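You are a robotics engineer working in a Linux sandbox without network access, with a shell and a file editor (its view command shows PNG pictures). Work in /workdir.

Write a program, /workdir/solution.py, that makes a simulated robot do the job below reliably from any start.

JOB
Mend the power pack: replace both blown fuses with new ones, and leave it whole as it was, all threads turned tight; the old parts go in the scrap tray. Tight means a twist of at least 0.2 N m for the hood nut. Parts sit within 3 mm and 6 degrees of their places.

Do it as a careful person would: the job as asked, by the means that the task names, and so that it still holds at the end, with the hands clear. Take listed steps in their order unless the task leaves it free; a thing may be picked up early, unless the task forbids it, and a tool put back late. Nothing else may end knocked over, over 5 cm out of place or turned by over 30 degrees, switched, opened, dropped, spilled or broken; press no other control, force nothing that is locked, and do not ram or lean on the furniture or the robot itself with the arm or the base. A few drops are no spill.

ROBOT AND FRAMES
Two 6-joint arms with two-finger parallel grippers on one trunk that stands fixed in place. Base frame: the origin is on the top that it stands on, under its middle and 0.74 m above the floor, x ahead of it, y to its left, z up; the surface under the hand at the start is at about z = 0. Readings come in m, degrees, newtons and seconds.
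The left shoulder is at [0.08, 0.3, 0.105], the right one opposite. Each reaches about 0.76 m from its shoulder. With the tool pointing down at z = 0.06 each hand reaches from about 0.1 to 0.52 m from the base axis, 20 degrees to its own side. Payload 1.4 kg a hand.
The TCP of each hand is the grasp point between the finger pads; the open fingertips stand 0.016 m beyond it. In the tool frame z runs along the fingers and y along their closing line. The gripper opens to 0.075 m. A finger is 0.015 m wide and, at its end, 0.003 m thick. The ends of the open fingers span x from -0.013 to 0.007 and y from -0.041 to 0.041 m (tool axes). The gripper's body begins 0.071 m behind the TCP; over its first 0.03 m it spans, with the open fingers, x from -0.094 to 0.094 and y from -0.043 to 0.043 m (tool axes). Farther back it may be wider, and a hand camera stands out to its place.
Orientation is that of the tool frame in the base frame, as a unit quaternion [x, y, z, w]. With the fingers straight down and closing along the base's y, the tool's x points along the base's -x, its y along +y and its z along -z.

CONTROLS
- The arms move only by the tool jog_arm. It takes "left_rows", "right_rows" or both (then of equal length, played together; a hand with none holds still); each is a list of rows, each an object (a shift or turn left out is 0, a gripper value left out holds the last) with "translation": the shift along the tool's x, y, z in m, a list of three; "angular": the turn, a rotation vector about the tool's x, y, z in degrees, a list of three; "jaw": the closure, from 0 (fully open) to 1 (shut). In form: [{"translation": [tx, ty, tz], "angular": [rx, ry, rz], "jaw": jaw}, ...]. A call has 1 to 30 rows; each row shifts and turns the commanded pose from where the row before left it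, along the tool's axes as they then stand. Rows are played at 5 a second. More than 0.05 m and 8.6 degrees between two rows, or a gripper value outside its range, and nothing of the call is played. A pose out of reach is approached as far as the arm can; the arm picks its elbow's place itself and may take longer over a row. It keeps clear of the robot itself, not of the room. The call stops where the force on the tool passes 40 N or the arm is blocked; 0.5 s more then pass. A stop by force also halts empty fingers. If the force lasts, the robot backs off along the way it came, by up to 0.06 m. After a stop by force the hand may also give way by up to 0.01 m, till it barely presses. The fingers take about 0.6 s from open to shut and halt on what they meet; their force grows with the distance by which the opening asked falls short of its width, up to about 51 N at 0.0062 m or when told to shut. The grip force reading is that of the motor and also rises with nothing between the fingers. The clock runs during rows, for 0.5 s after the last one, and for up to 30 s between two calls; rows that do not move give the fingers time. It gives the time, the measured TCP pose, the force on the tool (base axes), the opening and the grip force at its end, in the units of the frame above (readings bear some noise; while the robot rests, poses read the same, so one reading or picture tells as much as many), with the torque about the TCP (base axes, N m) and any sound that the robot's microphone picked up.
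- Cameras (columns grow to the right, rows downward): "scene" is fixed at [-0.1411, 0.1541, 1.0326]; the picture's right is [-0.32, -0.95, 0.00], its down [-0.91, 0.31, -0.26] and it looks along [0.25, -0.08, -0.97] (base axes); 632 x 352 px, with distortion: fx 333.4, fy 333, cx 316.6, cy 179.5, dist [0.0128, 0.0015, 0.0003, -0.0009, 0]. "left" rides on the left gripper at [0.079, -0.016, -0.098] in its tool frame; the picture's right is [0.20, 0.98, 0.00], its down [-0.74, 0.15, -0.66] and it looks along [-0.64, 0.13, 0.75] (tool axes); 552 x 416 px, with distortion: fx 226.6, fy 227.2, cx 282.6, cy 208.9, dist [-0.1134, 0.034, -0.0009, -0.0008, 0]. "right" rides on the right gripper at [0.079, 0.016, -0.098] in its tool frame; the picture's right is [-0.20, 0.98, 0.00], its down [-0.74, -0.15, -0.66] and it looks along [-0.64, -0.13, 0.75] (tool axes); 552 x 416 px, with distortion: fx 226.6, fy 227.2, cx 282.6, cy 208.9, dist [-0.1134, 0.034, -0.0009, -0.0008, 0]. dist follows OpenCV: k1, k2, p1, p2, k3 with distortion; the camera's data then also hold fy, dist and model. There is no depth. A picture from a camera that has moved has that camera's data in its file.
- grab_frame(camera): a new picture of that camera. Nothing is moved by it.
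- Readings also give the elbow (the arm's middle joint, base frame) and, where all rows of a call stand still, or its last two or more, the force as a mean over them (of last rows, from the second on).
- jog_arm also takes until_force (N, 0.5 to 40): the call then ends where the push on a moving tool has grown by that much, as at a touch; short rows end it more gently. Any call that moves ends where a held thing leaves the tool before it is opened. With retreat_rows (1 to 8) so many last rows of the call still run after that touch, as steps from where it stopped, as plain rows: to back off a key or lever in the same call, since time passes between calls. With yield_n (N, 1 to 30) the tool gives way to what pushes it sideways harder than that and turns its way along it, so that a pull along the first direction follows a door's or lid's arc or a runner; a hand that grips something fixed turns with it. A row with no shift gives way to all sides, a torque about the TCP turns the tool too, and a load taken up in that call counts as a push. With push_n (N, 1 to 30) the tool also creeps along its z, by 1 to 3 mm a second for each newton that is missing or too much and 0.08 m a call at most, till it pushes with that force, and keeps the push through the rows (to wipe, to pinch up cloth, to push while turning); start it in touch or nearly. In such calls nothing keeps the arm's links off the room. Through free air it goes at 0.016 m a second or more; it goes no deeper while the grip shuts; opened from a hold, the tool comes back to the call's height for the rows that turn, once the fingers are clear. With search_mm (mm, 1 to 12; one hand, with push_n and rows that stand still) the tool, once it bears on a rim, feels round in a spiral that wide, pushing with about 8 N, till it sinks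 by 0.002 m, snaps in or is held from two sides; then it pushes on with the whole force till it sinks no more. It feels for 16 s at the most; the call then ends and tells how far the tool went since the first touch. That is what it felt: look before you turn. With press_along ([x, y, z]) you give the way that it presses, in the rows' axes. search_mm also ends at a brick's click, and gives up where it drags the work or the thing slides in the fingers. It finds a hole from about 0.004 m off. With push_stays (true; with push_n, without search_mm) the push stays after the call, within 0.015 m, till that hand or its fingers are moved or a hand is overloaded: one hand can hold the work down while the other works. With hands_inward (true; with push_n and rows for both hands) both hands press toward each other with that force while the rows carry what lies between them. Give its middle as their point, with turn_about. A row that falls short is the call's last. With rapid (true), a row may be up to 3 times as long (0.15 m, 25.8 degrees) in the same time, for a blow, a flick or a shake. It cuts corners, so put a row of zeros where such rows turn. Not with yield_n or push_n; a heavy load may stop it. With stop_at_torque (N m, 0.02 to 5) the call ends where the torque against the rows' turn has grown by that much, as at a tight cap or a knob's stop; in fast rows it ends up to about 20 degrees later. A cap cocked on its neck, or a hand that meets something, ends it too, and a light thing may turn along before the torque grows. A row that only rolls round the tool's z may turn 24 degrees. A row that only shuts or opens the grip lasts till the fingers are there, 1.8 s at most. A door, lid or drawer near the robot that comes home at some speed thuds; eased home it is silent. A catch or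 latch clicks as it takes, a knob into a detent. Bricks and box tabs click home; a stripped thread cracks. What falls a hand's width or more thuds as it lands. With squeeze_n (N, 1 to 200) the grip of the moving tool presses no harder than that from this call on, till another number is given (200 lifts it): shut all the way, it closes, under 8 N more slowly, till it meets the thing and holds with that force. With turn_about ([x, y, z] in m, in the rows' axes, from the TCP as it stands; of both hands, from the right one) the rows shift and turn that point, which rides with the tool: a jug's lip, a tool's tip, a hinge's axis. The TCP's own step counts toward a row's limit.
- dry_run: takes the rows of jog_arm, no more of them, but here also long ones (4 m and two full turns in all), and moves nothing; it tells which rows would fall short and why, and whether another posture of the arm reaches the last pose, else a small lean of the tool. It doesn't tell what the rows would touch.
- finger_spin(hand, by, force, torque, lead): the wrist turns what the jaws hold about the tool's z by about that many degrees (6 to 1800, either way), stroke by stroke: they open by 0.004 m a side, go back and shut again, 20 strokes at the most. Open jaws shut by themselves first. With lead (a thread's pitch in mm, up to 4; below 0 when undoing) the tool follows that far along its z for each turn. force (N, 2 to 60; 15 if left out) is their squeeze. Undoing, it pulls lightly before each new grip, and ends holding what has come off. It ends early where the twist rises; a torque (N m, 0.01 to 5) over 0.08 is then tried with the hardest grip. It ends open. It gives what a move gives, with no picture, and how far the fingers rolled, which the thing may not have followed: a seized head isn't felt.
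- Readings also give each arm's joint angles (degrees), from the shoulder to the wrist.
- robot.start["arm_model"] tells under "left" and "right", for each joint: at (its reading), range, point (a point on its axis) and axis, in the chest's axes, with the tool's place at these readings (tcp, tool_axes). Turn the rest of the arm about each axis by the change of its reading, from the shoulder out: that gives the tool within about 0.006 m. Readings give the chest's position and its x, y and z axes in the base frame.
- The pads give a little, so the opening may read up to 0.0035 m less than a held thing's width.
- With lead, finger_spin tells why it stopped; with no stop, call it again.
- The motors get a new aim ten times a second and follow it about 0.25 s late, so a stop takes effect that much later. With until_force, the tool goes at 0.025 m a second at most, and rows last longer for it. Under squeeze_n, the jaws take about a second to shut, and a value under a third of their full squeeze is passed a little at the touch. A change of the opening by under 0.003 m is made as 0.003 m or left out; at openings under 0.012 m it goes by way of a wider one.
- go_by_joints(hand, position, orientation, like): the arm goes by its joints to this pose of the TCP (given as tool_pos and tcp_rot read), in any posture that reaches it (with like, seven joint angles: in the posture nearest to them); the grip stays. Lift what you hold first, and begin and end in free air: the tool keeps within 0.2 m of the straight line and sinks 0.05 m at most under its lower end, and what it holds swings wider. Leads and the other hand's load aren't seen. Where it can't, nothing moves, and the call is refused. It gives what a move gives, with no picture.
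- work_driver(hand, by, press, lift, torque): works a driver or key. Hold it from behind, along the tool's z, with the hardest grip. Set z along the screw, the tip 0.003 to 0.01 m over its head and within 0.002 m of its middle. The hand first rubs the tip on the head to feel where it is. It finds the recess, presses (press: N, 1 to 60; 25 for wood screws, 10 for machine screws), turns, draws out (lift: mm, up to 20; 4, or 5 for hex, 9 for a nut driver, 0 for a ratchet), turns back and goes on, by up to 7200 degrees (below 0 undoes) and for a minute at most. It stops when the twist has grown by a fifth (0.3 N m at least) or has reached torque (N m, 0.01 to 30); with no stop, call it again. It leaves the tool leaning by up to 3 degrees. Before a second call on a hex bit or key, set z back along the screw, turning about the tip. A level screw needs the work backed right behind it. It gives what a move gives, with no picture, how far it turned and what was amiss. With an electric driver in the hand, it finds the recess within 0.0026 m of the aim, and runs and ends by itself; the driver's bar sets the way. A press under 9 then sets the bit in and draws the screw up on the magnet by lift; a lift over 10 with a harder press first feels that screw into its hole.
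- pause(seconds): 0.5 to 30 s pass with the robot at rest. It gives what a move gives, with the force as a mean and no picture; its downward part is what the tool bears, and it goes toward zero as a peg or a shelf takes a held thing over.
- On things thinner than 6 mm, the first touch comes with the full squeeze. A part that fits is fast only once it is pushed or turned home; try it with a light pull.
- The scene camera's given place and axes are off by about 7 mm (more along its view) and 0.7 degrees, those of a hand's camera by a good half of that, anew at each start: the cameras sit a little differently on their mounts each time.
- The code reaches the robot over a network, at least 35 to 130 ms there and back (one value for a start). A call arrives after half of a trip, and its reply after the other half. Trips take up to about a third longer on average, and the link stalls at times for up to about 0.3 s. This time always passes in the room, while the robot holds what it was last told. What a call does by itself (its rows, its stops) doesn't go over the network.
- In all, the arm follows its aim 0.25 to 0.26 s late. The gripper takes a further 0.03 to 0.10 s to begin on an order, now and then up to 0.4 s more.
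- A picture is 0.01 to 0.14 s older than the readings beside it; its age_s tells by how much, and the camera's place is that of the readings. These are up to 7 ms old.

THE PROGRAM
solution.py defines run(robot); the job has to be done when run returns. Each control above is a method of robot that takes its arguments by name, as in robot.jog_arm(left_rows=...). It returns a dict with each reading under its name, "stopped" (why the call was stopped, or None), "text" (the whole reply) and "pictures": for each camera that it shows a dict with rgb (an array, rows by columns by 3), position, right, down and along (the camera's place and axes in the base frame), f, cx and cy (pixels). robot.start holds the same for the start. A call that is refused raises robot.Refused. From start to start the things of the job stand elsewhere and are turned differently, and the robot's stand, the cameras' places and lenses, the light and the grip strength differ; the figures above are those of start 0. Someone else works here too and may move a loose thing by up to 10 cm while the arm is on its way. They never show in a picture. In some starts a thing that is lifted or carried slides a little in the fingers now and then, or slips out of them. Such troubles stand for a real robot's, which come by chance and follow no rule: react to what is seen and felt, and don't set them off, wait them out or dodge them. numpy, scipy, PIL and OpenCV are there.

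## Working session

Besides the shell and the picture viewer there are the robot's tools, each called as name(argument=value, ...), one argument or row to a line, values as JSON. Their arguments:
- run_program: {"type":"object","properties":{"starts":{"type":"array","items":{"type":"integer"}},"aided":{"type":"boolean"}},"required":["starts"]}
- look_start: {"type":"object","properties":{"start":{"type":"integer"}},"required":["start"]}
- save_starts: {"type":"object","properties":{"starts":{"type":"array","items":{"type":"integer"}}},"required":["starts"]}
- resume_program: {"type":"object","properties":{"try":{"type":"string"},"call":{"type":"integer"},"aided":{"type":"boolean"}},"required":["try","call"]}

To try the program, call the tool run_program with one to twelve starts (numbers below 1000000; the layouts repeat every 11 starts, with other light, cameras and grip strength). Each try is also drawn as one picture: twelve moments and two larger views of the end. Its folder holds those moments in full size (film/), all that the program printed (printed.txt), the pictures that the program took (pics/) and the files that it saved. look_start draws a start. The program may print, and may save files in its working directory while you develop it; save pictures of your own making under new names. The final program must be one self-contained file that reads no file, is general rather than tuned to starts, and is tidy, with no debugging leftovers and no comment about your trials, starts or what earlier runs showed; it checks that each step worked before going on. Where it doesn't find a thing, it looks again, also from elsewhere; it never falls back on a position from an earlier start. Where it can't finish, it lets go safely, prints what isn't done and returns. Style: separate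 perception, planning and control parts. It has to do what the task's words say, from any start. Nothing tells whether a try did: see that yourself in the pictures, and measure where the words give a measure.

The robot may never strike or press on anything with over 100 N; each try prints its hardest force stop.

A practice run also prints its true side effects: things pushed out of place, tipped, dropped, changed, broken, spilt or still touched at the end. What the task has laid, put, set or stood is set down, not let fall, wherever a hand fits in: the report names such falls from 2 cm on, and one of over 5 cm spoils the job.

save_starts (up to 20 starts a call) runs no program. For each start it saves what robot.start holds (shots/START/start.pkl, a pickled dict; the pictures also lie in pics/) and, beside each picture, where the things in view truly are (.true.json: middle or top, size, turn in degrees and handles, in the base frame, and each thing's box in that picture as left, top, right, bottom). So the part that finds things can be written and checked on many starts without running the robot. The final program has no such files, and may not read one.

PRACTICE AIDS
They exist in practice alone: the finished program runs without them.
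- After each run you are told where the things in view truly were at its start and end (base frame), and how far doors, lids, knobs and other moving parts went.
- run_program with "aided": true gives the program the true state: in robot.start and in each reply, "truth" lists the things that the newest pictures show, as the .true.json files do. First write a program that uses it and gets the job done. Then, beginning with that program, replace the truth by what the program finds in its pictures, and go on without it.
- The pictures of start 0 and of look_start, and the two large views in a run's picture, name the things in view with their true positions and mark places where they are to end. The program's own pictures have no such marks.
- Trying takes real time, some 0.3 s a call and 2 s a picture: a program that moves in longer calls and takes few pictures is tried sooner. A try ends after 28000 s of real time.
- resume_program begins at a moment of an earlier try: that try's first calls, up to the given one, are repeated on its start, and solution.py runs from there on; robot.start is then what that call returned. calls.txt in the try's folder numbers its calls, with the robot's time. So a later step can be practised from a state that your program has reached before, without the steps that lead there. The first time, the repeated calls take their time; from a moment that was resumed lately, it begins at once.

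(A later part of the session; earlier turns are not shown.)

```bash
cd /workdir/src; cat p3_planning.py
```

```text
# ======================================================================================
# Planning: which grasp to take, where to set things down and which way to go
# ======================================================================================

TRAVEL_HEIGHTS = (0.11, 0.15, 0.175, 0.2, 0.24)
JOINT_SLACK = 4.0
ROOM = 0.02  # the distance that a way should keep from everything


@functools.cache
def hand_points(opening):
    """Points over the hand, in the tool frame."""
    outlines = [finger_outline(z, opening) for z in (FINGERTIP, 0.006, -0.004, -0.014, -0.025, -0.035, -0.05)]
    finger = np.vstack([np.vstack([outline, (outline + np.roll(outline, 1, 0)) / 2]) for outline in outlines])
    half = opening / 2 + 0.02
    return np.vstack([finger, finger * [1, -1, 1],
                      lattice((-0.094, -half, -0.055), (0.007, half, -0.055), 0.013),  # the fingers' slides
                      lattice((-0.094, -0.043, -0.071), (0.007, 0.043, -0.071), 0.015),  # the body
                      lattice((0.07, -0.03, -0.122), (0.097, 0.03, -0.095), 0.03),  # the camera
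                      lattice((-0.07, -0.025, -0.22), (-0.018, 0.025, -0.1), 0.052)])  # the wrist


def underside(thing):
    """Points over the underside of a thing, in its own frame."""
    to_box, half = boxes_of(Thing(thing.kind))[0]
    return apply(inverse(to_box), lattice(-half, half * [1, 1, -1], 0.013))


WRIST_MOTOR = lattice((0.04, -0.025, -0.025), (0.1, 0.025, 0.025), 0.06)
UPPER_ARM_RADIUS, TRUNK_MARGIN = 0.048, 0.006


def rooms_at(kinematics, poses, points, obstacles):
    """For each tool pose, the hand's distance from each obstacle and from each part of the robot itself."""
    def hand(joints):
        shoulders, elbows, wrists, tools = zip(*map(kinematics.skeleton, joints))
        cloud = [np.vstack([apply(tool, points), apply(wrist, WRIST_MOTOR)]) for tool, wrist in zip(tools, wrists)]
        return np.array(cloud), np.array(shoulders)[:, None], np.array(elbows)[:, None]

    true = np.array([kinematics.joints(pose) for pose in poses])
    cloud = hand(true)[0]
    rooms = [*distances_to(cloud, obstacles), *(distance_to_rod(cloud, *rod) - TRUNK_MARGIN for rod in TRUNK)]
    # The robot guards itself by its readings. Those are known exactly, so a third of the room will do.
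    cloud, shoulders, elbows = hand(true - kinematics.offsets)
    rooms += [3 * distance_to_rod(cloud, *rod) for rod in (*TRUNK, (shoulders, elbows, UPPER_ARM_RADIUS))]
    return np.min(rooms, axis=2).T


def within_reach(kinematics, pose):
    """The pose with the fingers leant outward by as little as the joints need, or None."""
    across = heading(kinematics.bearing(pose) - 90)
    leant = (turned(pose, lean * across) for lean in range(0, 41, 4))
    return next((candidate for candidate in leant if kinematics.slack(candidate) >= JOINT_SLACK), None)


def joint_line(kinematics, first, last, step=0.03):
    """Poses from just after one set of joint angles up to another, along which all joints move evenly."""
    count = 1 + int(np.abs(last - first).max() / 10)
    while True:
        poses = [kinematics.forward(q) for q in np.linspace(first, last, count + 1)]
        longest = max(max(distance_between(a, b) / step, angle_between(a, b) / 7.7) for a, b in zip(poses, poses[1:]))
        if longest <= 1:
            return poses[1:]
        count = int(count * longest) + 1


class WayFinder:
    """Finds ways for a hand that keep `room` from each obstacle, or as much as it has at the start or the goal."""

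    JOINT_WEIGHTS = np.array([2, 2, 2, 1, 1, 0.7])
    chance = np.random.default_rng(0)

    def __init__(self, kinematics, start, goal, points, obstacles, room):
        self.kinematics, self.start, self.goal = kinematics, start, goal
        self.rooms = functools.partial(rooms_at, kinematics, points=points, obstacles=obstacles)
        self.needed = np.minimum(room, self.rooms([start, goal]).min(0) - 0.001)
        self.step = 0.01 + room

    def ways(self, low):
        """The plain ways first, then detours; each after a lowered form of it if low ways are wanted."""
        plain = (way for way in self.plain_ways() if self.free_part(way) == len(way))
        for way in itertools.islice(itertools.chain(plain, iter(self.detour, None)), 5):
            yield from (self.lowered(way), way) if low else (way,)

    def line(self, first, last):
        return joint_line(self.kinematics, first, last, self.step)

    def free_part(self, poses):
        """How many of these poses have room before the first that hasn't."""
        for first in range(0, len(poses), 8):
            tight = (self.rooms(poses[first:first + 8]) < self.needed).any(1)
            if tight.any():
                return first + tight.argmax()
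        return len(poses)

    def lifted(self, pose, height):
        return pose if pose[2, 3] >= height else within_reach(self.kinematics, shifted(pose, (height - pose[2, 3]) * Z))

    def plain_ways(self):
        """Ways up, across and down."""
        kinematics, start, goal = self.kinematics, self.start, self.goal
        lowest = min(start[2, 3], goal[2, 3])
        for height in [lowest] + [height for height in TRAVEL_HEIGHTS if height > lowest + 0.005]:
            first, last = self.lifted(start, height), self.lifted(goal, height)
            if first is not None and last is not None:
                yield ((straight_line(start, first, self.step) if first is not start else [])
                       + self.line(kinematics.joints(first), kinematics.joints(last))
                       + (straight_line(last, goal, self.step) if last is not goal else []))

    def lowest_under(self, pose):
        """The height to which the hand can sink from a pose with full room, and not below both ends of the way."""
        depth = max(0.0, pose[2, 3] - min(self.start[2, 3], self.goal[2, 3]))
        sunk = [pose] + straight_line(pose, shifted(pose, -depth * Z), 0.01)
        rooms, slacks = self.rooms(sunk), np.array([self.kinematics.slack(pose) for pose in sunk])
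        free = (rooms >= np.minimum(ROOM, rooms[0])).all(1) & (slacks >= min(JOINT_SLACK, slacks[0]))
        return sunk[free.cumprod().sum() - 1][2, 3]

    def lowered(self, way):
        """The way as near the ground as there is room for, so that what slips out of the fingers doesn't fall far."""
        heights = np.array([self.start[2, 3], *map(self.lowest_under, way[:-1]), self.goal[2, 3]])
        arch = np.minimum(np.maximum.accumulate(heights)[2:], np.maximum.accumulate(heights[::-1])[::-1][:-2])
        poses = [shifted(pose, min(0.0, height - pose[2, 3]) * Z) for pose, height in zip(way, arch)]
        legs = [(a, b) for a, b in zip([self.start] + poses, poses + [self.goal]) if not np.allclose(a, b)]
        return [pose for a, b in legs for pose in straight_line(a, b, self.step, 7.7)] or way

    def random_posture(self):
        kinematics, ends = self.kinematics, (self.start, self.goal)
        bearings = sorted(map(kinematics.bearing, ends))
        radius = max(0.26, *map(kinematics.radius, ends))
        height = min(TRAVEL_HEIGHTS[0], *(end[2, 3] for end in ends))
        low, high = (0.13, bearings[0] - 15, height, -110), (radius, bearings[1] + 15, TRAVEL_HEIGHTS[-1], 110)
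        while True:
            out, bearing, up, spin = self.chance.uniform(low, high)
            pose = within_reach(kinematics, pointing_down(kinematics.polar(out, bearing, up), bearing + spin))
            if pose is not None:
                return kinematics.joints(pose)

    def grow(self, tree, target):
        """Extends a tree, a list of chains of postures from its root, toward a posture as far as there is room."""
        tips = np.array([chain[-1] for chain in tree])
        chain = tree[np.linalg.norm((tips - target) * self.JOINT_WEIGHTS, axis=1).argmin()]
        poses = self.line(chain[-1], target)
        postures = np.linspace(chain[-1], target, len(poses) + 1)[1:1 + self.free_part(poses)]
        tree += [chain + [posture] for posture in postures[::-2]]
        return chain + list(postures[-1:])

    def detour(self):
        """Grows a tree from either end till the two meet. None if they don't."""
        ends = (self.start, self.goal)
        trees = [[[self.kinematics.joints(end)]] for end in ends]
        for (tree, end), height in itertools.product(zip(trees, ends), TRAVEL_HEIGHTS):
            if (above := self.lifted(end, height)) is not None:
                self.grow(tree, self.kinematics.joints(above))
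        for leading in [0, 1] * 90:
            chains = {leading: self.grow(trees[leading], self.random_posture())}
            chains[1 - leading] = self.grow(trees[1 - leading], chains[leading][-1])
            if np.allclose(chains[0][-1], chains[1][-1]):
                return self.shortened(chains[0] + chains[1][-2::-1])
        return None

    def shortened(self, postures):
        """The way through these postures, leaving out those that can be passed by."""
        way = []
        while len(postures) > 1:
            for index in range(len(postures) - 1, 0, -1):
                line = self.line(postures[0], postures[index])
                if index == 1 or self.free_part(line) == len(line):
                    break
            postures, way = postures[index:], way + line
        return way


def backed_off(kinematics, tool, distance):
    """The pose this far back along the fingers."""
    return within_reach(kinematics, tool @ frame(-distance * Z))


def room_to_work(kinematics, tool, points, obstacles):
    """The room that the hand has at a pose and on the last of its way there; -1 if it is out of reach."""
    if kinematics.slack(tool) < JOINT_SLACK + 2:
        return -1.0
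    approach = [tool] + [backed_off(kinematics, tool, distance) for distance in (0.025, 0.05)]
    return -1.0 if any(pose is None for pose in approach) else rooms_at(kinematics, approach, points, obstacles).min()


HOOD_LEAN = 16  # without it the wrist couldn't lift the hood clear of the studs
HOOD_GRIP_HEIGHT = HANDLE_TOP - 0.005
TURNING_LEANS = (-30, 45)  # as far as the table lets the hand lean; a nut tips the rest of a quarter turn by itself


@dataclass(frozen=True)
class Grasp:
    """How the hand stands to a thing: turned about the vertical, leant about the jaws' line and rolled across it."""
    width: float  # of the thing between the pads
    gap: float  # beside each open finger
    yaw: float
    lean: float = 0.0
    roll: float = 0.0
    offset: float = 0.0  # of the fingers from the thing's middle, away from the hand's camera

    @property
    def opening(self):
        return self.width + 2 * self.gap

    @property
    def standoff(self):
        """How much higher than planned the hand stops when its lower fingertip meets the surface."""
        return (self.opening / 2 + 0.0025) * np.sin(np.radians(abs(self.roll)))

    def tool(self, thing):
        """The tool's pose for this grasp of the thing where it is."""
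        yaw = yaw_of(thing.pose) + self.yaw
        rotation = turn(yaw * Z) @ turn(self.roll * X) @ turn(-self.lean * Y) @ FINGERS_DOWN
        if thing.kind == "hood":
            return frame(apply(thing.pose, HOOD_GRIP_HEIGHT * Z), rotation) @ frame(0.004 * X)
        along_pads = -0.001 + 0.007 * np.sin(np.radians(self.lean))
        between_pads = np.array([along_pads, 0, FINGERTIP - HEIGHT_AT_REST[thing.kind]])
        return frame(thing.pose[:3, 3] + self.offset * heading(yaw) - rotation @ between_pads, rotation)

    def hold(self, thing, tool):
        """The thing's pose in the tool frame once the fingers have shut on it and squared it up."""
        seen = inverse(tool) @ thing.pose
        pitch = np.degrees(np.arctan2(-seen[0, 2], -seen[2, 2]))
        yaw = 90 * round(self.yaw / 90)
        spin = 0 if thing.kind in FLAT_NUTS else -(yaw % 180) if thing.kind in FUSES else 180 - yaw
        return frame(seen[:3, 3] * [1, 0, 1], turn(pitch * Y) @ turn(180 * X) @ turn(spin * Z))

    def is_square(self, kind):
        """Whether the thing can be mounted straight from this grasp, or a nut that lies wrong be turned."""
        if kind == "hood":
            return self.lean == HOOD_LEAN and self.yaw == 0
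        if kind in NUTS[1:]:
            return self.lean == TURNING_LEANS[0] and (kind in FLAT_NUTS or self.yaw == 0)
        return self.lean == self.offset == 0 and (kind == "nut" or self.yaw % 180 == 0 and abs(self.roll) <= 10)


HOOD_GRASP = Grasp(HANDLE_WIDTH, 0.012, 0, HOOD_LEAN)
REGRASP_COST = 20  # of a grasp after which the thing has to be set down and taken again


def grasp_choices(kind):
    leans, rolls = (0, 10, -10, 20, -20, 30, -30, 40), (0, 10, -10, 20, -20)
    if kind == "hood":
        return [replace(HOOD_GRASP, yaw=yaw, lean=lean * HOOD_LEAN) for yaw in (0, 180) for lean in (-1, 0, 1, 2)]
    if kind in FLAT_NUTS:
        return [Grasp(2 * NUT_RADIUS, 0.008, yaw, lean) for yaw in range(0, 360, 20) for lean in leans]
    if kind == "nut on edge":
        return [Grasp(NUT_HEIGHT if yaw % 180 else 2 * NUT_RADIUS, 0.008, yaw, lean)
                for yaw in range(0, 360, 90) for lean in leans]
    ways = [(0.007, 0, 0), (0.004, 0, 0), (0.008, 18, 0), (0.008, -18, 0)]
    ways += [(0.006, 0, offset) for offset in (-0.014, -0.007, 0.007, 0.014)]
    across = [Grasp(2 * FUSE_RADIUS, gap, flip + askew, lean, roll, offset)
              for flip in (0, 180) for lean in leans for roll in rolls for gap, askew, offset in ways]
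    return across + [Grasp(FUSE_LENGTH, 0.005, yaw, lean, 0, offset)
                     for yaw in (90, 270) for lean in (*leans, 45) for offset in (0, 0.003, 0.0055, -0.0055, -0.008)]


def is_screened(thing, tool, obstacles):
    """Whether an obstacle hides a thing from the camera of a hand that comes down to this pose."""
    sight = np.linspace(thing.pose[:3, 3], apply(tool, CAMERA - 0.03 * Z), 16)
    return distance_to(sight[2:], obstacles).min() < 0.004


def grasp_cost(kinematics, thing, grasp, obstacles):
    """How poor a grasp is. Places aren't known exactly, so one that seems to graze something is a last resort."""
    tool = grasp.tool(thing)
    room = room_to_work(kinematics, tool, hand_points(grasp.opening), obstacles)
    if room < -0.004:
        return np.inf
    q, radius = kinematics.joints(tool), kinematics.radius(tool)
    askew = 0 if thing.kind in FLAT_NUTS else abs(wrapped(grasp.yaw, 90))
    cramped = 60 * max(0.0, 1 - room / 0.012) + 1e4 * max(0.0, 0.001 - room) + 5e3 * max(0.0, 0.007 - grasp.gap)
    crooked = 0.3 * abs(grasp.lean) + 0.7 * abs(grasp.roll) + 0.6 * askew + 1e3 * abs(grasp.offset)
    strained = 0.05 * abs(q[5]) + 2 * max(0.0, q[2] - 146) + 800 * max(0.0, radius - 0.26) ** 2
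    blind = thing.kind != "hood" and is_screened(thing, tool, obstacles)
    return cramped + crooked + strained + 40 * blind + REGRASP_COST * (not grasp.is_square(thing.kind))


def plan_grasps(world, thing, arms):
    """The possible ways to take a loose thing, as (cost, kinematics, grasp)."""
    obstacles = world.obstacles(without=[thing], floor=thing.pose[2, 3] - HEIGHT_AT_REST[thing.kind])
    plans = [(grasp_cost(kinematics, thing, grasp, obstacles), kinematics, grasp)
             for kinematics in arms for grasp in grasp_choices(thing.kind)]
    return [plan for plan in plans if plan[0] < np.inf]


def facing(kinematics, pose):
    """The pose, or the same turned half round, whichever has its x toward the arm's foot."""
    return aligned(pose, level((0, 0, 0), kinematics.bearing(pose) + 180))


def plan_set_downs(world, kinematics, thing, hold, opening, places):
    """Tool poses that put the held thing at one of these (cost, pose) places, the best first."""
    points, obstacles = hand_points(opening), world.obstacles(without=[thing])
    ranked = []
    for cost, place in places:
        tool = place @ inverse(hold)
        tool = shifted(tool, -min(0.0, apply(tool, points)[:, 2].min() - place[2, 3] + HEIGHT_AT_REST[thing.kind]) * Z)
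        room = room_to_work(kinematics, tool, points, obstacles)
        if room > 0:
            ranked.append((cost + 60 * max(0.0, 1 - room / ROOM) + 0.1 * abs(kinematics.joints(tool)[5]), tool))
    return [tool for _, tool in sorted(ranked, key=itemgetter(0))]


def inland(points):
    """How far points are from the table's edge."""
    return (TABLE_HALF - np.abs(points - TABLE_MIDDLE[:3, 3])[..., :2]).min(-1)


def table_places(world, thing, giver, taker, keep_free=()):
    """Places on the table where the giver can put a thing and the taker can grasp it squarely, as (cost, pose)."""
    spots = lattice((-0.06, -0.56, HEIGHT_AT_REST[thing.kind]), (0.4, 0.4, HEIGHT_AT_REST[thing.kind]), 0.02)
    radii = np.array([np.linalg.norm((spots - kinematics.base)[:, :2], axis=1) for kinematics in {giver, taker}])
    near = (radii.max(0) < 0.4) & (radii.min(0) > 0.14)
    spots = spots[near]
    way, *off_used = [np.linalg.norm((spots - pose[:3, 3])[:, :2], axis=1) for pose in (thing.pose, *thing.spots)]
    costs = 2000 * ((radii[:, near] - 0.21) ** 2).sum(0) + 50 * way + 40 * sum(off < 0.05 for off in off_used)
    if thing.kind != "hood":  # it could roll off the table if it fell
        costs += 150 * way + 100 * np.maximum(1 - inland(spots) / 0.2, 0)
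    obstacles, places = world.obstacles(without=[thing]) + list(keep_free), []
    for yaw in range(0, 360, 30):
        footprints = spots[:, None] + apply(level((0, 0, 0), yaw), underside(thing))
        off_trunk = distance_to_rod(footprints, *TRUNK[0])
        clear = np.min([distance_to(footprints, obstacles), off_trunk, inland(footprints)], (0, 2))
        bare = np.minimum(world.table.bare_around(footprints).min(1), clear)
        crowding = 100 * np.maximum(1 - bare / 0.08, 0) ** 2 + 150 * (bare < 0.01)
        free = clear > 0.01
        places += [(cost, level(spot, yaw)) for cost, spot in zip((costs + crowding)[free], spots[free])]
    square = [grasp for grasp in grasp_choices(thing.kind) if grasp.is_square(thing.kind) and not grasp.roll]
    good = ((cost, pose) for cost, pose in sorted(places, key=itemgetter(0))
            if any(grasp_cost(taker, Thing(thing.kind, pose), grasp, obstacles) < REGRASP_COST for grasp in square))
    return list(itertools.islice(good, 240))


def tray_places(world, thing):
    """Places in the tray for a blown fuse, as (cost, pose)."""
    obstacles, places = world.obstacles(without=[thing]), []
    for x, yaw in itertools.product((-0.022, 0, 0.022), range(0, 360, 30)):
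        pose = world.tray @ level((x, 0, TRAY_FLOOR + FUSE_RADIUS), yaw)
        clear = distance_to(apply(pose, FUSE_SHAPE[0]), obstacles).min()
        if clear > 0.004:
            places.append((10 * (x == 0) + 40 * max(0.0, 1 - clear / ROOM), pose))  # leaving room for the other one
    return places


def yaw_over_stud(kinematics, pack, stud):
    """A yaw of the hand askew to the pack, at which its camera sees the hood's slots past the fingers."""
    bearing = kinematics.bearing(stud)
    return bearing + wrapped(yaw_of(pack) + 45 - bearing, 90)


def feeling_round(*circles):
    """Level shifts at which to feel for a hole: none at first, then round circles given as (radius, count)."""
    return [np.zeros(3)] + [radius * heading(360 * i / count) for radius, count in circles for i in range(count)]


def stroke_range(kinematics, nut):
    """The lowest and the highest yaw to which the hand can turn about a nut at this point."""
    middle = kinematics.bearing(frame(nut))

    def fits(yaw):
        return kinematics.slack(pointing_down(nut + 0.015 * Z, yaw)) > JOINT_SLACK

    def swing(side):
        return next((by for by in range(0, 120, 5) if not fits(middle + side * (by + 10))), 120)

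    return middle - swing(-1), middle + swing(1)


# ---- where to look from --------------------------------------------------------------

LOOKOUT_HEIGHT = 0.16
HOME = (-15, 0.2, 0)  # the bearing toward the other arm, the radius and the hand's spin
TOUR = [HOME, (30, 0.21, 0), (105, 0.18, -65), (70, 0.21, 0), (70, 0.21, 90)]


def station(kinematics, bearing, radius, spin):
    position = kinematics.polar(radius, -kinematics.sign * bearing, LOOKOUT_HEIGHT)
    return within_reach(kinematics, pointing_down(position, -kinematics.sign * (bearing + spin)))


def pack_lookouts(kinematics, pack):
    """Poses over the nearer half of the pack that differ as much as they can."""
    stud = min((apply(pack, stud) for stud in STUDS), key=lambda point: np.linalg.norm(point - kinematics.base))
    for share, spin in ((0.5, 65), (1, 0), (0.5, -65)):
        at = levelled(shifted(pack, share * (stud - pack[:3, 3])), LOOKOUT_HEIGHT)
        yield within_reach(kinematics, pointing_down(at[:3, 3], kinematics.bearing(at) - kinematics.sign * spin))


def lookouts(arms, near):
    """(kinematics, pose) pairs from which to search the table, beginning near a pose."""
    rings = [(bearing, 0.19) for bearing in range(-60, 136, 32)] + [(bearing, 0.29) for bearing in range(36, 111, 24)]
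    pairs = [(kinematics, station(kinematics, bearing, radius, spin))
             for kinematics in arms for bearing, radius in rings for spin in (0, -75, 75)]
    pairs = [(kinematics, pose) for kinematics, pose in pairs if pose is not None]
    chosen = []
    while pairs:  # a pose like one that was used already comes later
        costs = [apart(pose, near) + 0.1 * sum(apart(pose, used) < 0.03 for _, used in chosen)
                 + 0.05 * (bool(chosen) and kinematics is not chosen[-1][0]) for kinematics, pose in pairs]
        chosen.append(pairs.pop(int(np.argmin(costs))))
        yield chosen[-1]
```

```bash
cd /workdir/src; cat p4_control.py
```

```text
# ======================================================================================
# Control: one arm, moved in true poses
# ======================================================================================

FULL_OPENING = 0.075
MOST_ROWS = 30


class Trouble(Exception):
    """A step has not worked out."""


class NotFound(Trouble):
    """A search of the whole table has been in vain."""


class Arm:
    """`read` is the tool's pose as the motors tell it, and `aim` the pose that they are told to hold."""

    def __init__(self, robot, side):
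        self.robot, self.side = robot, side
        self.kinematics = Kinematics(side)
        self.held = self.hold = None  # the thing in the fingers and its pose in the tool frame
        self.is_square = False  # whether it can be mounted from this hold
        self.is_shut = False
        self.sounds = []
        self.take(robot.start)
        self.aim = self.read
        picture = robot.start["pictures"][side]
        self.mount = calibrate_mount(picture, self.opening, inverse(self.read) @ stated_camera_pose(picture))
        self.tint = camera_tint(picture, self.opening, self.mount)

    @property
    def pose(self):
        return self.kinematics.true_pose(self.read)

    def take(self, reply):
        self.read = frame(reply[f"{self.side}_tool_pos"], Rotation.from_quat(reply[f"{self.side}_tcp_rot"]).as_matrix())
        self.opening = reply[f"{self.side}_grip_width"]
        self.sounds.append(str(reply.get("heard", "")))
        if self.held is not None:
            self.held.pose = self.pose @ self.hold

    def look(self):
        view = View(self.robot.grab_frame(camera=self.side)["pictures"][self.side], self.pose @ self.mount, self.tint)
        view.block(apply(self.pose, corners) for corners in hand_parts(self.opening))
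        return view

    def aim_for(self, goal):
        """The pose that the motors read when the tool truly is at the goal."""
        if goal is None or self.kinematics.slack(goal) < -20:
            raise Trouble(f"the {self.side} hand doesn't reach that far")
        return self.kinematics.read_pose(goal)

    def rows(self, aims):
        steps = (inverse(last) @ aim for last, aim in zip([self.aim] + aims, aims))
        return [{"translation": step[:3, 3].tolist(), "angular": turn_between(np.eye(4), step).tolist()}
                for step in steps]

    def play(self, aims, opening=None, **options):
        """Sends the motors through these aims. Returns whether that went to its end."""
        for first in range(0, len(aims), MOST_ROWS):
            part = aims[first:first + MOST_ROWS]
            rows = self.rows(part)
            if opening is not None:
                rows[0]["jaw"], self.is_shut = 1 - opening / FULL_OPENING, opening == 0
            reply = self.robot.jog_arm(**{f"{self.side}_rows": rows}, **options)
            self.take(reply)
            self.aim = self.read if reply["stopped"] else part[-1]
            if self.held is not None and "left the tool" in str(reply["stopped"]):
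                lost = self.held
                lost.place = self.held = None
                raise Trouble(f"the {lost.kind} slipped out of the fingers")
            if reply["stopped"]:
                return False
        return True

    def relax(self):
        """With nothing pressing on the tool, the aim can be no farther from it than the joints' friction allows."""
        shift = np.clip(self.aim[:3, 3] - self.read[:3, 3], -0.0015, 0.0015)
        self.aim = turned(shifted(self.read, shift), np.clip(turn_between(self.read, self.aim), -0.3, 0.3))

    def press(self, goal, step=0.004, turn_step=7.0, **options):
        """Aims along a straight line, whatever is in the way. Returns whether nothing stopped the move."""
        return self.play(straight_line(self.aim, self.aim_for(goal), step, turn_step), **options)

    def move(self, goal, step=0.015, **options):
        """Goes along a straight line through free air."""
        if not self.press(goal, step, **options):
            raise Trouble(f"the {self.side} hand met something")
        self.relax()

    def settle(self, goal, tolerance=0.0007):
        """Corrects the aim till the tool has come to the goal."""
        wanted = self.aim_for(goal)
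        for _ in range(5):
            self.relax()
            shift, rotation = wanted[:3, 3] - self.read[:3, 3], turn_between(self.read, wanted)
            if np.abs(shift * [1, 1, 0.6]).max() < tolerance and np.abs(rotation).max() < 0.5:
                break
            self.play(straight_line(self.aim, turned(shifted(self.aim, 0.8 * shift), 0.7 * rotation), 0.015))
        self.relax()

    def reach(self, goal, tolerance=0.0007):
        """Goes a short way, slowly and exactly."""
        self.move(goal, step=0.008)
        self.settle(goal, tolerance)

    def follows(self, way):
        """How many of these poses the robot can follow without meeting itself."""
        picked = range(len(way) - 1, -1, -(len(way) // MOST_ROWS + 1))[::-1]
        rows = self.rows([self.kinematics.read_pose(way[index]) for index in picked])
        short = re.search(r"fall short\D*(\d+)", self.robot.dry_run(**{f"{self.side}_rows": rows})["text"])
        return len(way) if short is None else picked[int(short.group(1)) - 1]

    def go(self, goal, world, opening=None, then=()):
        """Travels to the goal clear of all that is known, if there is a way and it can go on through `then`."""
        points = hand_points(max(self.opening, opening or 0))
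        if self.held is not None:
            points = np.vstack([points, apply(self.hold, underside(self.held))])
        obstacles = [TABLE] + world.obstacles(without=[self.held])
        low = self.held is not None and self.held.kind != "hood"
        for room in (ROOM, ROOM / 2, ROOM / 5):
            for way in WayFinder(self.kinematics, self.pose, goal, points, obstacles, room).ways(low):
                followed = self.follows(way + list(then))
                if followed == len(way) + len(then):
                    if not self.play([self.kinematics.read_pose(pose) for pose in way], opening):
                        raise Trouble(f"the {self.side} hand was stopped on its way")
                    self.relax()
                    return True
                if followed >= len(way) or distance_between(way[followed], goal) < 0.03:
                    return False
        return False

    def leave_start(self):
        """Swings out to the side before drawing back, since something tall may stand right under the hand."""
        kinematics = self.kinematics
        joints, bearing = kinematics.joints(self.pose), min(-kinematics.sign * kinematics.bearing(self.pose), HOME[0])
        self.release(0.02)
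        self.play(joint_line(kinematics, joints, np.array([bearing, *joints[1:]])))
        self.move(station(kinematics, bearing, *HOME[1:]), step=0.02)

    def back_off(self, distance):
        goal = backed_off(self.kinematics, self.pose, distance)
        if goal is not None:
            self.move(goal, step=0.01)

    def touch(self, goal):
        """Comes down toward a goal in steps till the tool stops following, and stays there lightly.
        Returns how far above the goal that is."""
        self.press(shifted(goal, 0.003 * Z))
        for depth in (0.002, 0.007, 0.012, 0.017):
            before = self.pose[2, 3]
            self.press(shifted(goal, -depth * Z))
            if before - self.pose[2, 3] < 0.0022 and self.read[2, 3] - self.aim[2, 3] > 0.004:
                break
        self.stop_pressing()
        return self.pose[2, 3] - goal[2, 3]

    def stop_pressing(self):
        if self.aim is not self.read:
            self.play(straight_line(self.aim, self.read, 0.01))

    def grip(self, squeeze=200):
        """Shuts the fingers and returns how wide the thing between them reads."""
        self.play([self.aim], opening=0.0, squeeze_n=squeeze)
        self.relax()
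        return self.opening

    def carry(self, thing, hold, square=True):
        self.held, self.hold, self.is_square = thing, hold, square
        thing.place, thing.pose = "hand", self.pose @ hold

    def release(self, opening, place=None):
        """Opens the fingers; what they held is then at this place."""
        if self.held is not None:
            self.held.place, self.held = place, None
        self.play([self.aim], opening=opening)
        self.relax()

    def heard(self, sound):
        """Whether there was such a sound since this was last asked."""
        sounds, self.sounds = self.sounds, []
        return any(sound in text for text in sounds)

    def twist(self):
        """How far the tool lags behind its aim about the vertical, which grows with the torque."""
        return turn_between(self.read, self.aim)[2]


def check_width(arm, width, what):
    """The pads give a little, so a thing reads somewhat thinner than it is."""
    if not width - 0.004 < arm.opening < width + 0.0015:
        raise Trouble(f"the fingers didn't shut on the {what}")


class NutWork:
    """Turns a nut on its stud, stroke by stroke. The nut's pose follows the thread."""

    OPENING, SQUEEZE, DEPTH = 0.04, 30, 0.012
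    TIGHT_LAG = 2.9  # beyond the lag of free turning; the wrist gives about 7 degrees per N m

    def __init__(self, arm, nut, middle):
        self.arm, self.nut = arm, nut
        self.low, self.high = stroke_range(arm.kinematics, middle)
        self.axis, self.height = middle[:2].copy(), middle[2]
        self.hold = frame(self.DEPTH * Z, turn(180 * X))

    @property
    def yaw(self):
        middle = (self.low + self.high) / 2
        return middle + wrapped(yaw_of(self.arm.pose) - 180 - middle)

    def tool(self, yaw, above=0.0):
        return level((*self.axis, self.height + above), yaw + 180) @ inverse(self.hold)

    def swing(self, to, above, **options):
        yaws = np.linspace(self.yaw, to, 2 + int(abs(to - self.yaw) / 18))[1:]
        return self.arm.play([self.arm.aim_for(self.tool(yaw, above)) for yaw in yaws], rapid=True, **options)

    def stroke(self, to, above=0.0, **options):
        """Turns the gripped nut. Returns by how many turns, and whether that went to its end."""
        start = self.yaw
        done = self.swing(to, above, **options)
        turns = (self.yaw - start) / 360
        self.height = np.clip(self.height + turns * THREAD_PITCH, NUT_SEATED, NUT_FREE)
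        self.nut.pose = level((*self.axis, self.height))
        return abs(turns), done

    def regrip(self, yaw, squeeze):
        self.arm.release(self.OPENING, "pack")
        self.hold = frame(self.DEPTH * Z, turn(180 * X))
        self.swing(yaw, 0.001)
        self.arm.settle(self.tool(yaw, 0.001), tolerance=0.0012)
        self.arm.grip(squeeze)
        check_width(self.arm, 2 * NUT_RADIUS, "nut")

    def comes_up(self):
        """Pulls lightly at the gripped nut."""
        start = self.arm.pose
        self.arm.press(shifted(start, 0.011 * Z))
        if self.arm.pose[2, 3] - start[2, 3] > 0.0055:
            return True
        self.arm.press(start)
        return False

    def undo(self):
        """Ends with the nut in the fingers, just over the stud."""
        turned_by = 0.0
        while turned_by < 10:
            self.regrip(self.low, self.SQUEEZE)
            turned_by += self.stroke(self.high, 0.001)[0]
            if self.height > NUT_FREE - 0.001 and self.comes_up():
                return self.arm.carry(self.nut, self.hold)
        raise Trouble("the nut doesn't come off")

    def start_thread(self):
        """Sets the held nut over the stud's tip, feeling around for it if it doesn't drop on at once."""
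        arm, yaw, stud = self.arm, self.yaw, self.axis
        self.hold = arm.hold
        for aside in feeling_round((0.0013, 6), (0.0026, 12)):
            self.axis = stud + aside[:2]
            arm.settle(self.tool(yaw, 0.009), tolerance=0.0005)
            arm.press(self.tool(yaw, -0.005), step=0.003)
            if arm.pose[2, 3] < self.tool(yaw, 0.0025)[2, 3]:
                self.axis = (stud + self.axis) / 2
                arm.held, self.nut.place = None, "pack"
                return
            arm.move(self.tool(yaw, 0.009))
        raise Trouble("the nut doesn't go onto its stud")

    def tighten(self, free_lag):
        """Turns the nut on in small steps with the hardest grip. Returns whether that made it tight."""
        self.regrip(self.yaw + 30 * ((self.high - self.yaw) // 30), 200)
        start, most = self.yaw, 0.0
        for step in range(1, 17):
            self.arm.press(self.tool(start - 4 * step))
            most = max(most, -self.arm.twist() - free_lag)
            if most > self.TIGHT_LAG or step > 8 and most < 0.8:
                break
        return most > 0.75 * self.TIGHT_LAG

    def do_up(self):
        """Runs the gripped nut down and tightens it. Returns whether it got as far as its seat."""
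        turned_by, lags = 0.0, []
        while turned_by < 9:
            turns, free = self.stroke(self.low, -0.003 if turned_by < 1.5 else -0.0005, stop_at_torque=0.15)
            turned_by += turns
            lag = -self.arm.twist()
            if free and lag < 1.5 + min(lags, default=lag):
                lags.append(lag)
            elif self.tighten(np.median(lags or [0.6])):
                self.arm.release(self.OPENING)
                return self.height < NUT_SEATED + 1.5 * THREAD_PITCH
            self.regrip(self.high, self.SQUEEZE)
        raise Trouble("the nut doesn't get tight")


class ClipWork:
    """Takes a fuse out of its clips or puts one in. `along` counts toward the hand's camera."""

    OPENING, DIP, PUSH, LEAN = 0.024, -0.001, 0.009, 9
    HOLD = frame((-0.001, 0, FINGERTIP - FUSE_RADIUS), turn(180 * X))

    def __init__(self, arm, seat):
        self.arm, self.seat = arm, facing(arm.kinematics, seat)

    @classmethod
    def suits(cls, hold):
        """Whether the fingers fit between the clips with the fuse held like this."""
        return abs(hold[0, 3] - cls.HOLD[0, 3]) < 0.0019

    def tool(self, along=0.0, up=0.0, lean=0.0, roll=0.0):
        hold = self.HOLD if self.arm.held is None else self.arm.hold
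        return self.seat @ frame((along, 0, up), turn(roll * X) @ turn(lean * Y)) @ inverse(hold)

    def rise(self):
        """How far the hand is above where it holds a seated fuse."""
        return self.arm.pose[2, 3] - self.tool()[2, 3]

    def pull(self, fuse):
        arm = self.arm
        arm.move(self.tool(), step=0.005)
        arm.settle(self.tool(), tolerance=0.001)
        arm.grip()
        check_width(arm, 2 * FUSE_RADIUS, fuse.kind)
        hold = frame((inverse(arm.pose) @ self.seat)[:3, 3] * [1, 0, 1], turn(180 * X))
        for up in (0.028, 0.038, 0.048):
            arm.press(within_reach(arm.kinematics, self.tool(up=up)), step=0.005)
            if self.rise() > up - 0.008:
                check_width(arm, 2 * FUSE_RADIUS, fuse.kind)
                arm.relax()
                return arm.carry(fuse, hold)
        arm.press(self.tool())
        raise Trouble("the fuse doesn't come out")

    def ready(self, along=DIP):
        """The pose from which a held fuse goes in."""
        return self.tool(along, 0.014, self.LEAN)

    def along(self):
        return (inverse(self.seat) @ self.arm.held.pose)[0, 3]

    def lay_on(self, along):
        """Dips the near end onto its clip and rocks it under a push, so that it creeps against the end stop.
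        Then lowers the far end. Returns whether both ends have come to lie between the stops."""
        arm = self.arm
        arm.press(self.tool(along, 0.003, self.LEAN), step=0.003)
        dipped = self.rise()
        arm.press(self.tool(self.PUSH, dipped - 0.0005, self.LEAN), step=0.003)
        rocking = (self.tool(self.PUSH, dipped - 0.001, self.LEAN, roll) for roll in (3, 6, 3, 0, -3, -6, -3, 0) * 4)
        arm.play([arm.aim_for(pose) for pose in rocking])
        if self.along() > 0.0045:
            return False
        arm.press(self.tool(self.PUSH, dipped - 0.005), step=0.003, turn_step=3)
        return self.along() < 0.0045 and self.rise() < dipped + 0.0005

    def push_in(self):
        """Lays the fuse on its clips and presses it home."""
        arm = self.arm
        for along in (self.DIP, self.DIP - 0.002, self.DIP):
            arm.settle(self.ready(along))
            if self.lay_on(along):
                arm.heard("snap")
                for depth in (0.022, 0.032):
                    arm.press(self.tool(0.004, -depth))
                    arm.press(self.tool(0, -0.002), step=0.01)
                    if arm.heard("snap") and self.rise() < 0.004 or self.rise() < 0.001:
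                        return
                break
            arm.move(self.ready(self.along()), step=0.005)
        arm.move(self.ready(), step=0.005)
        raise Trouble("the fuse doesn't go into its clips")
```

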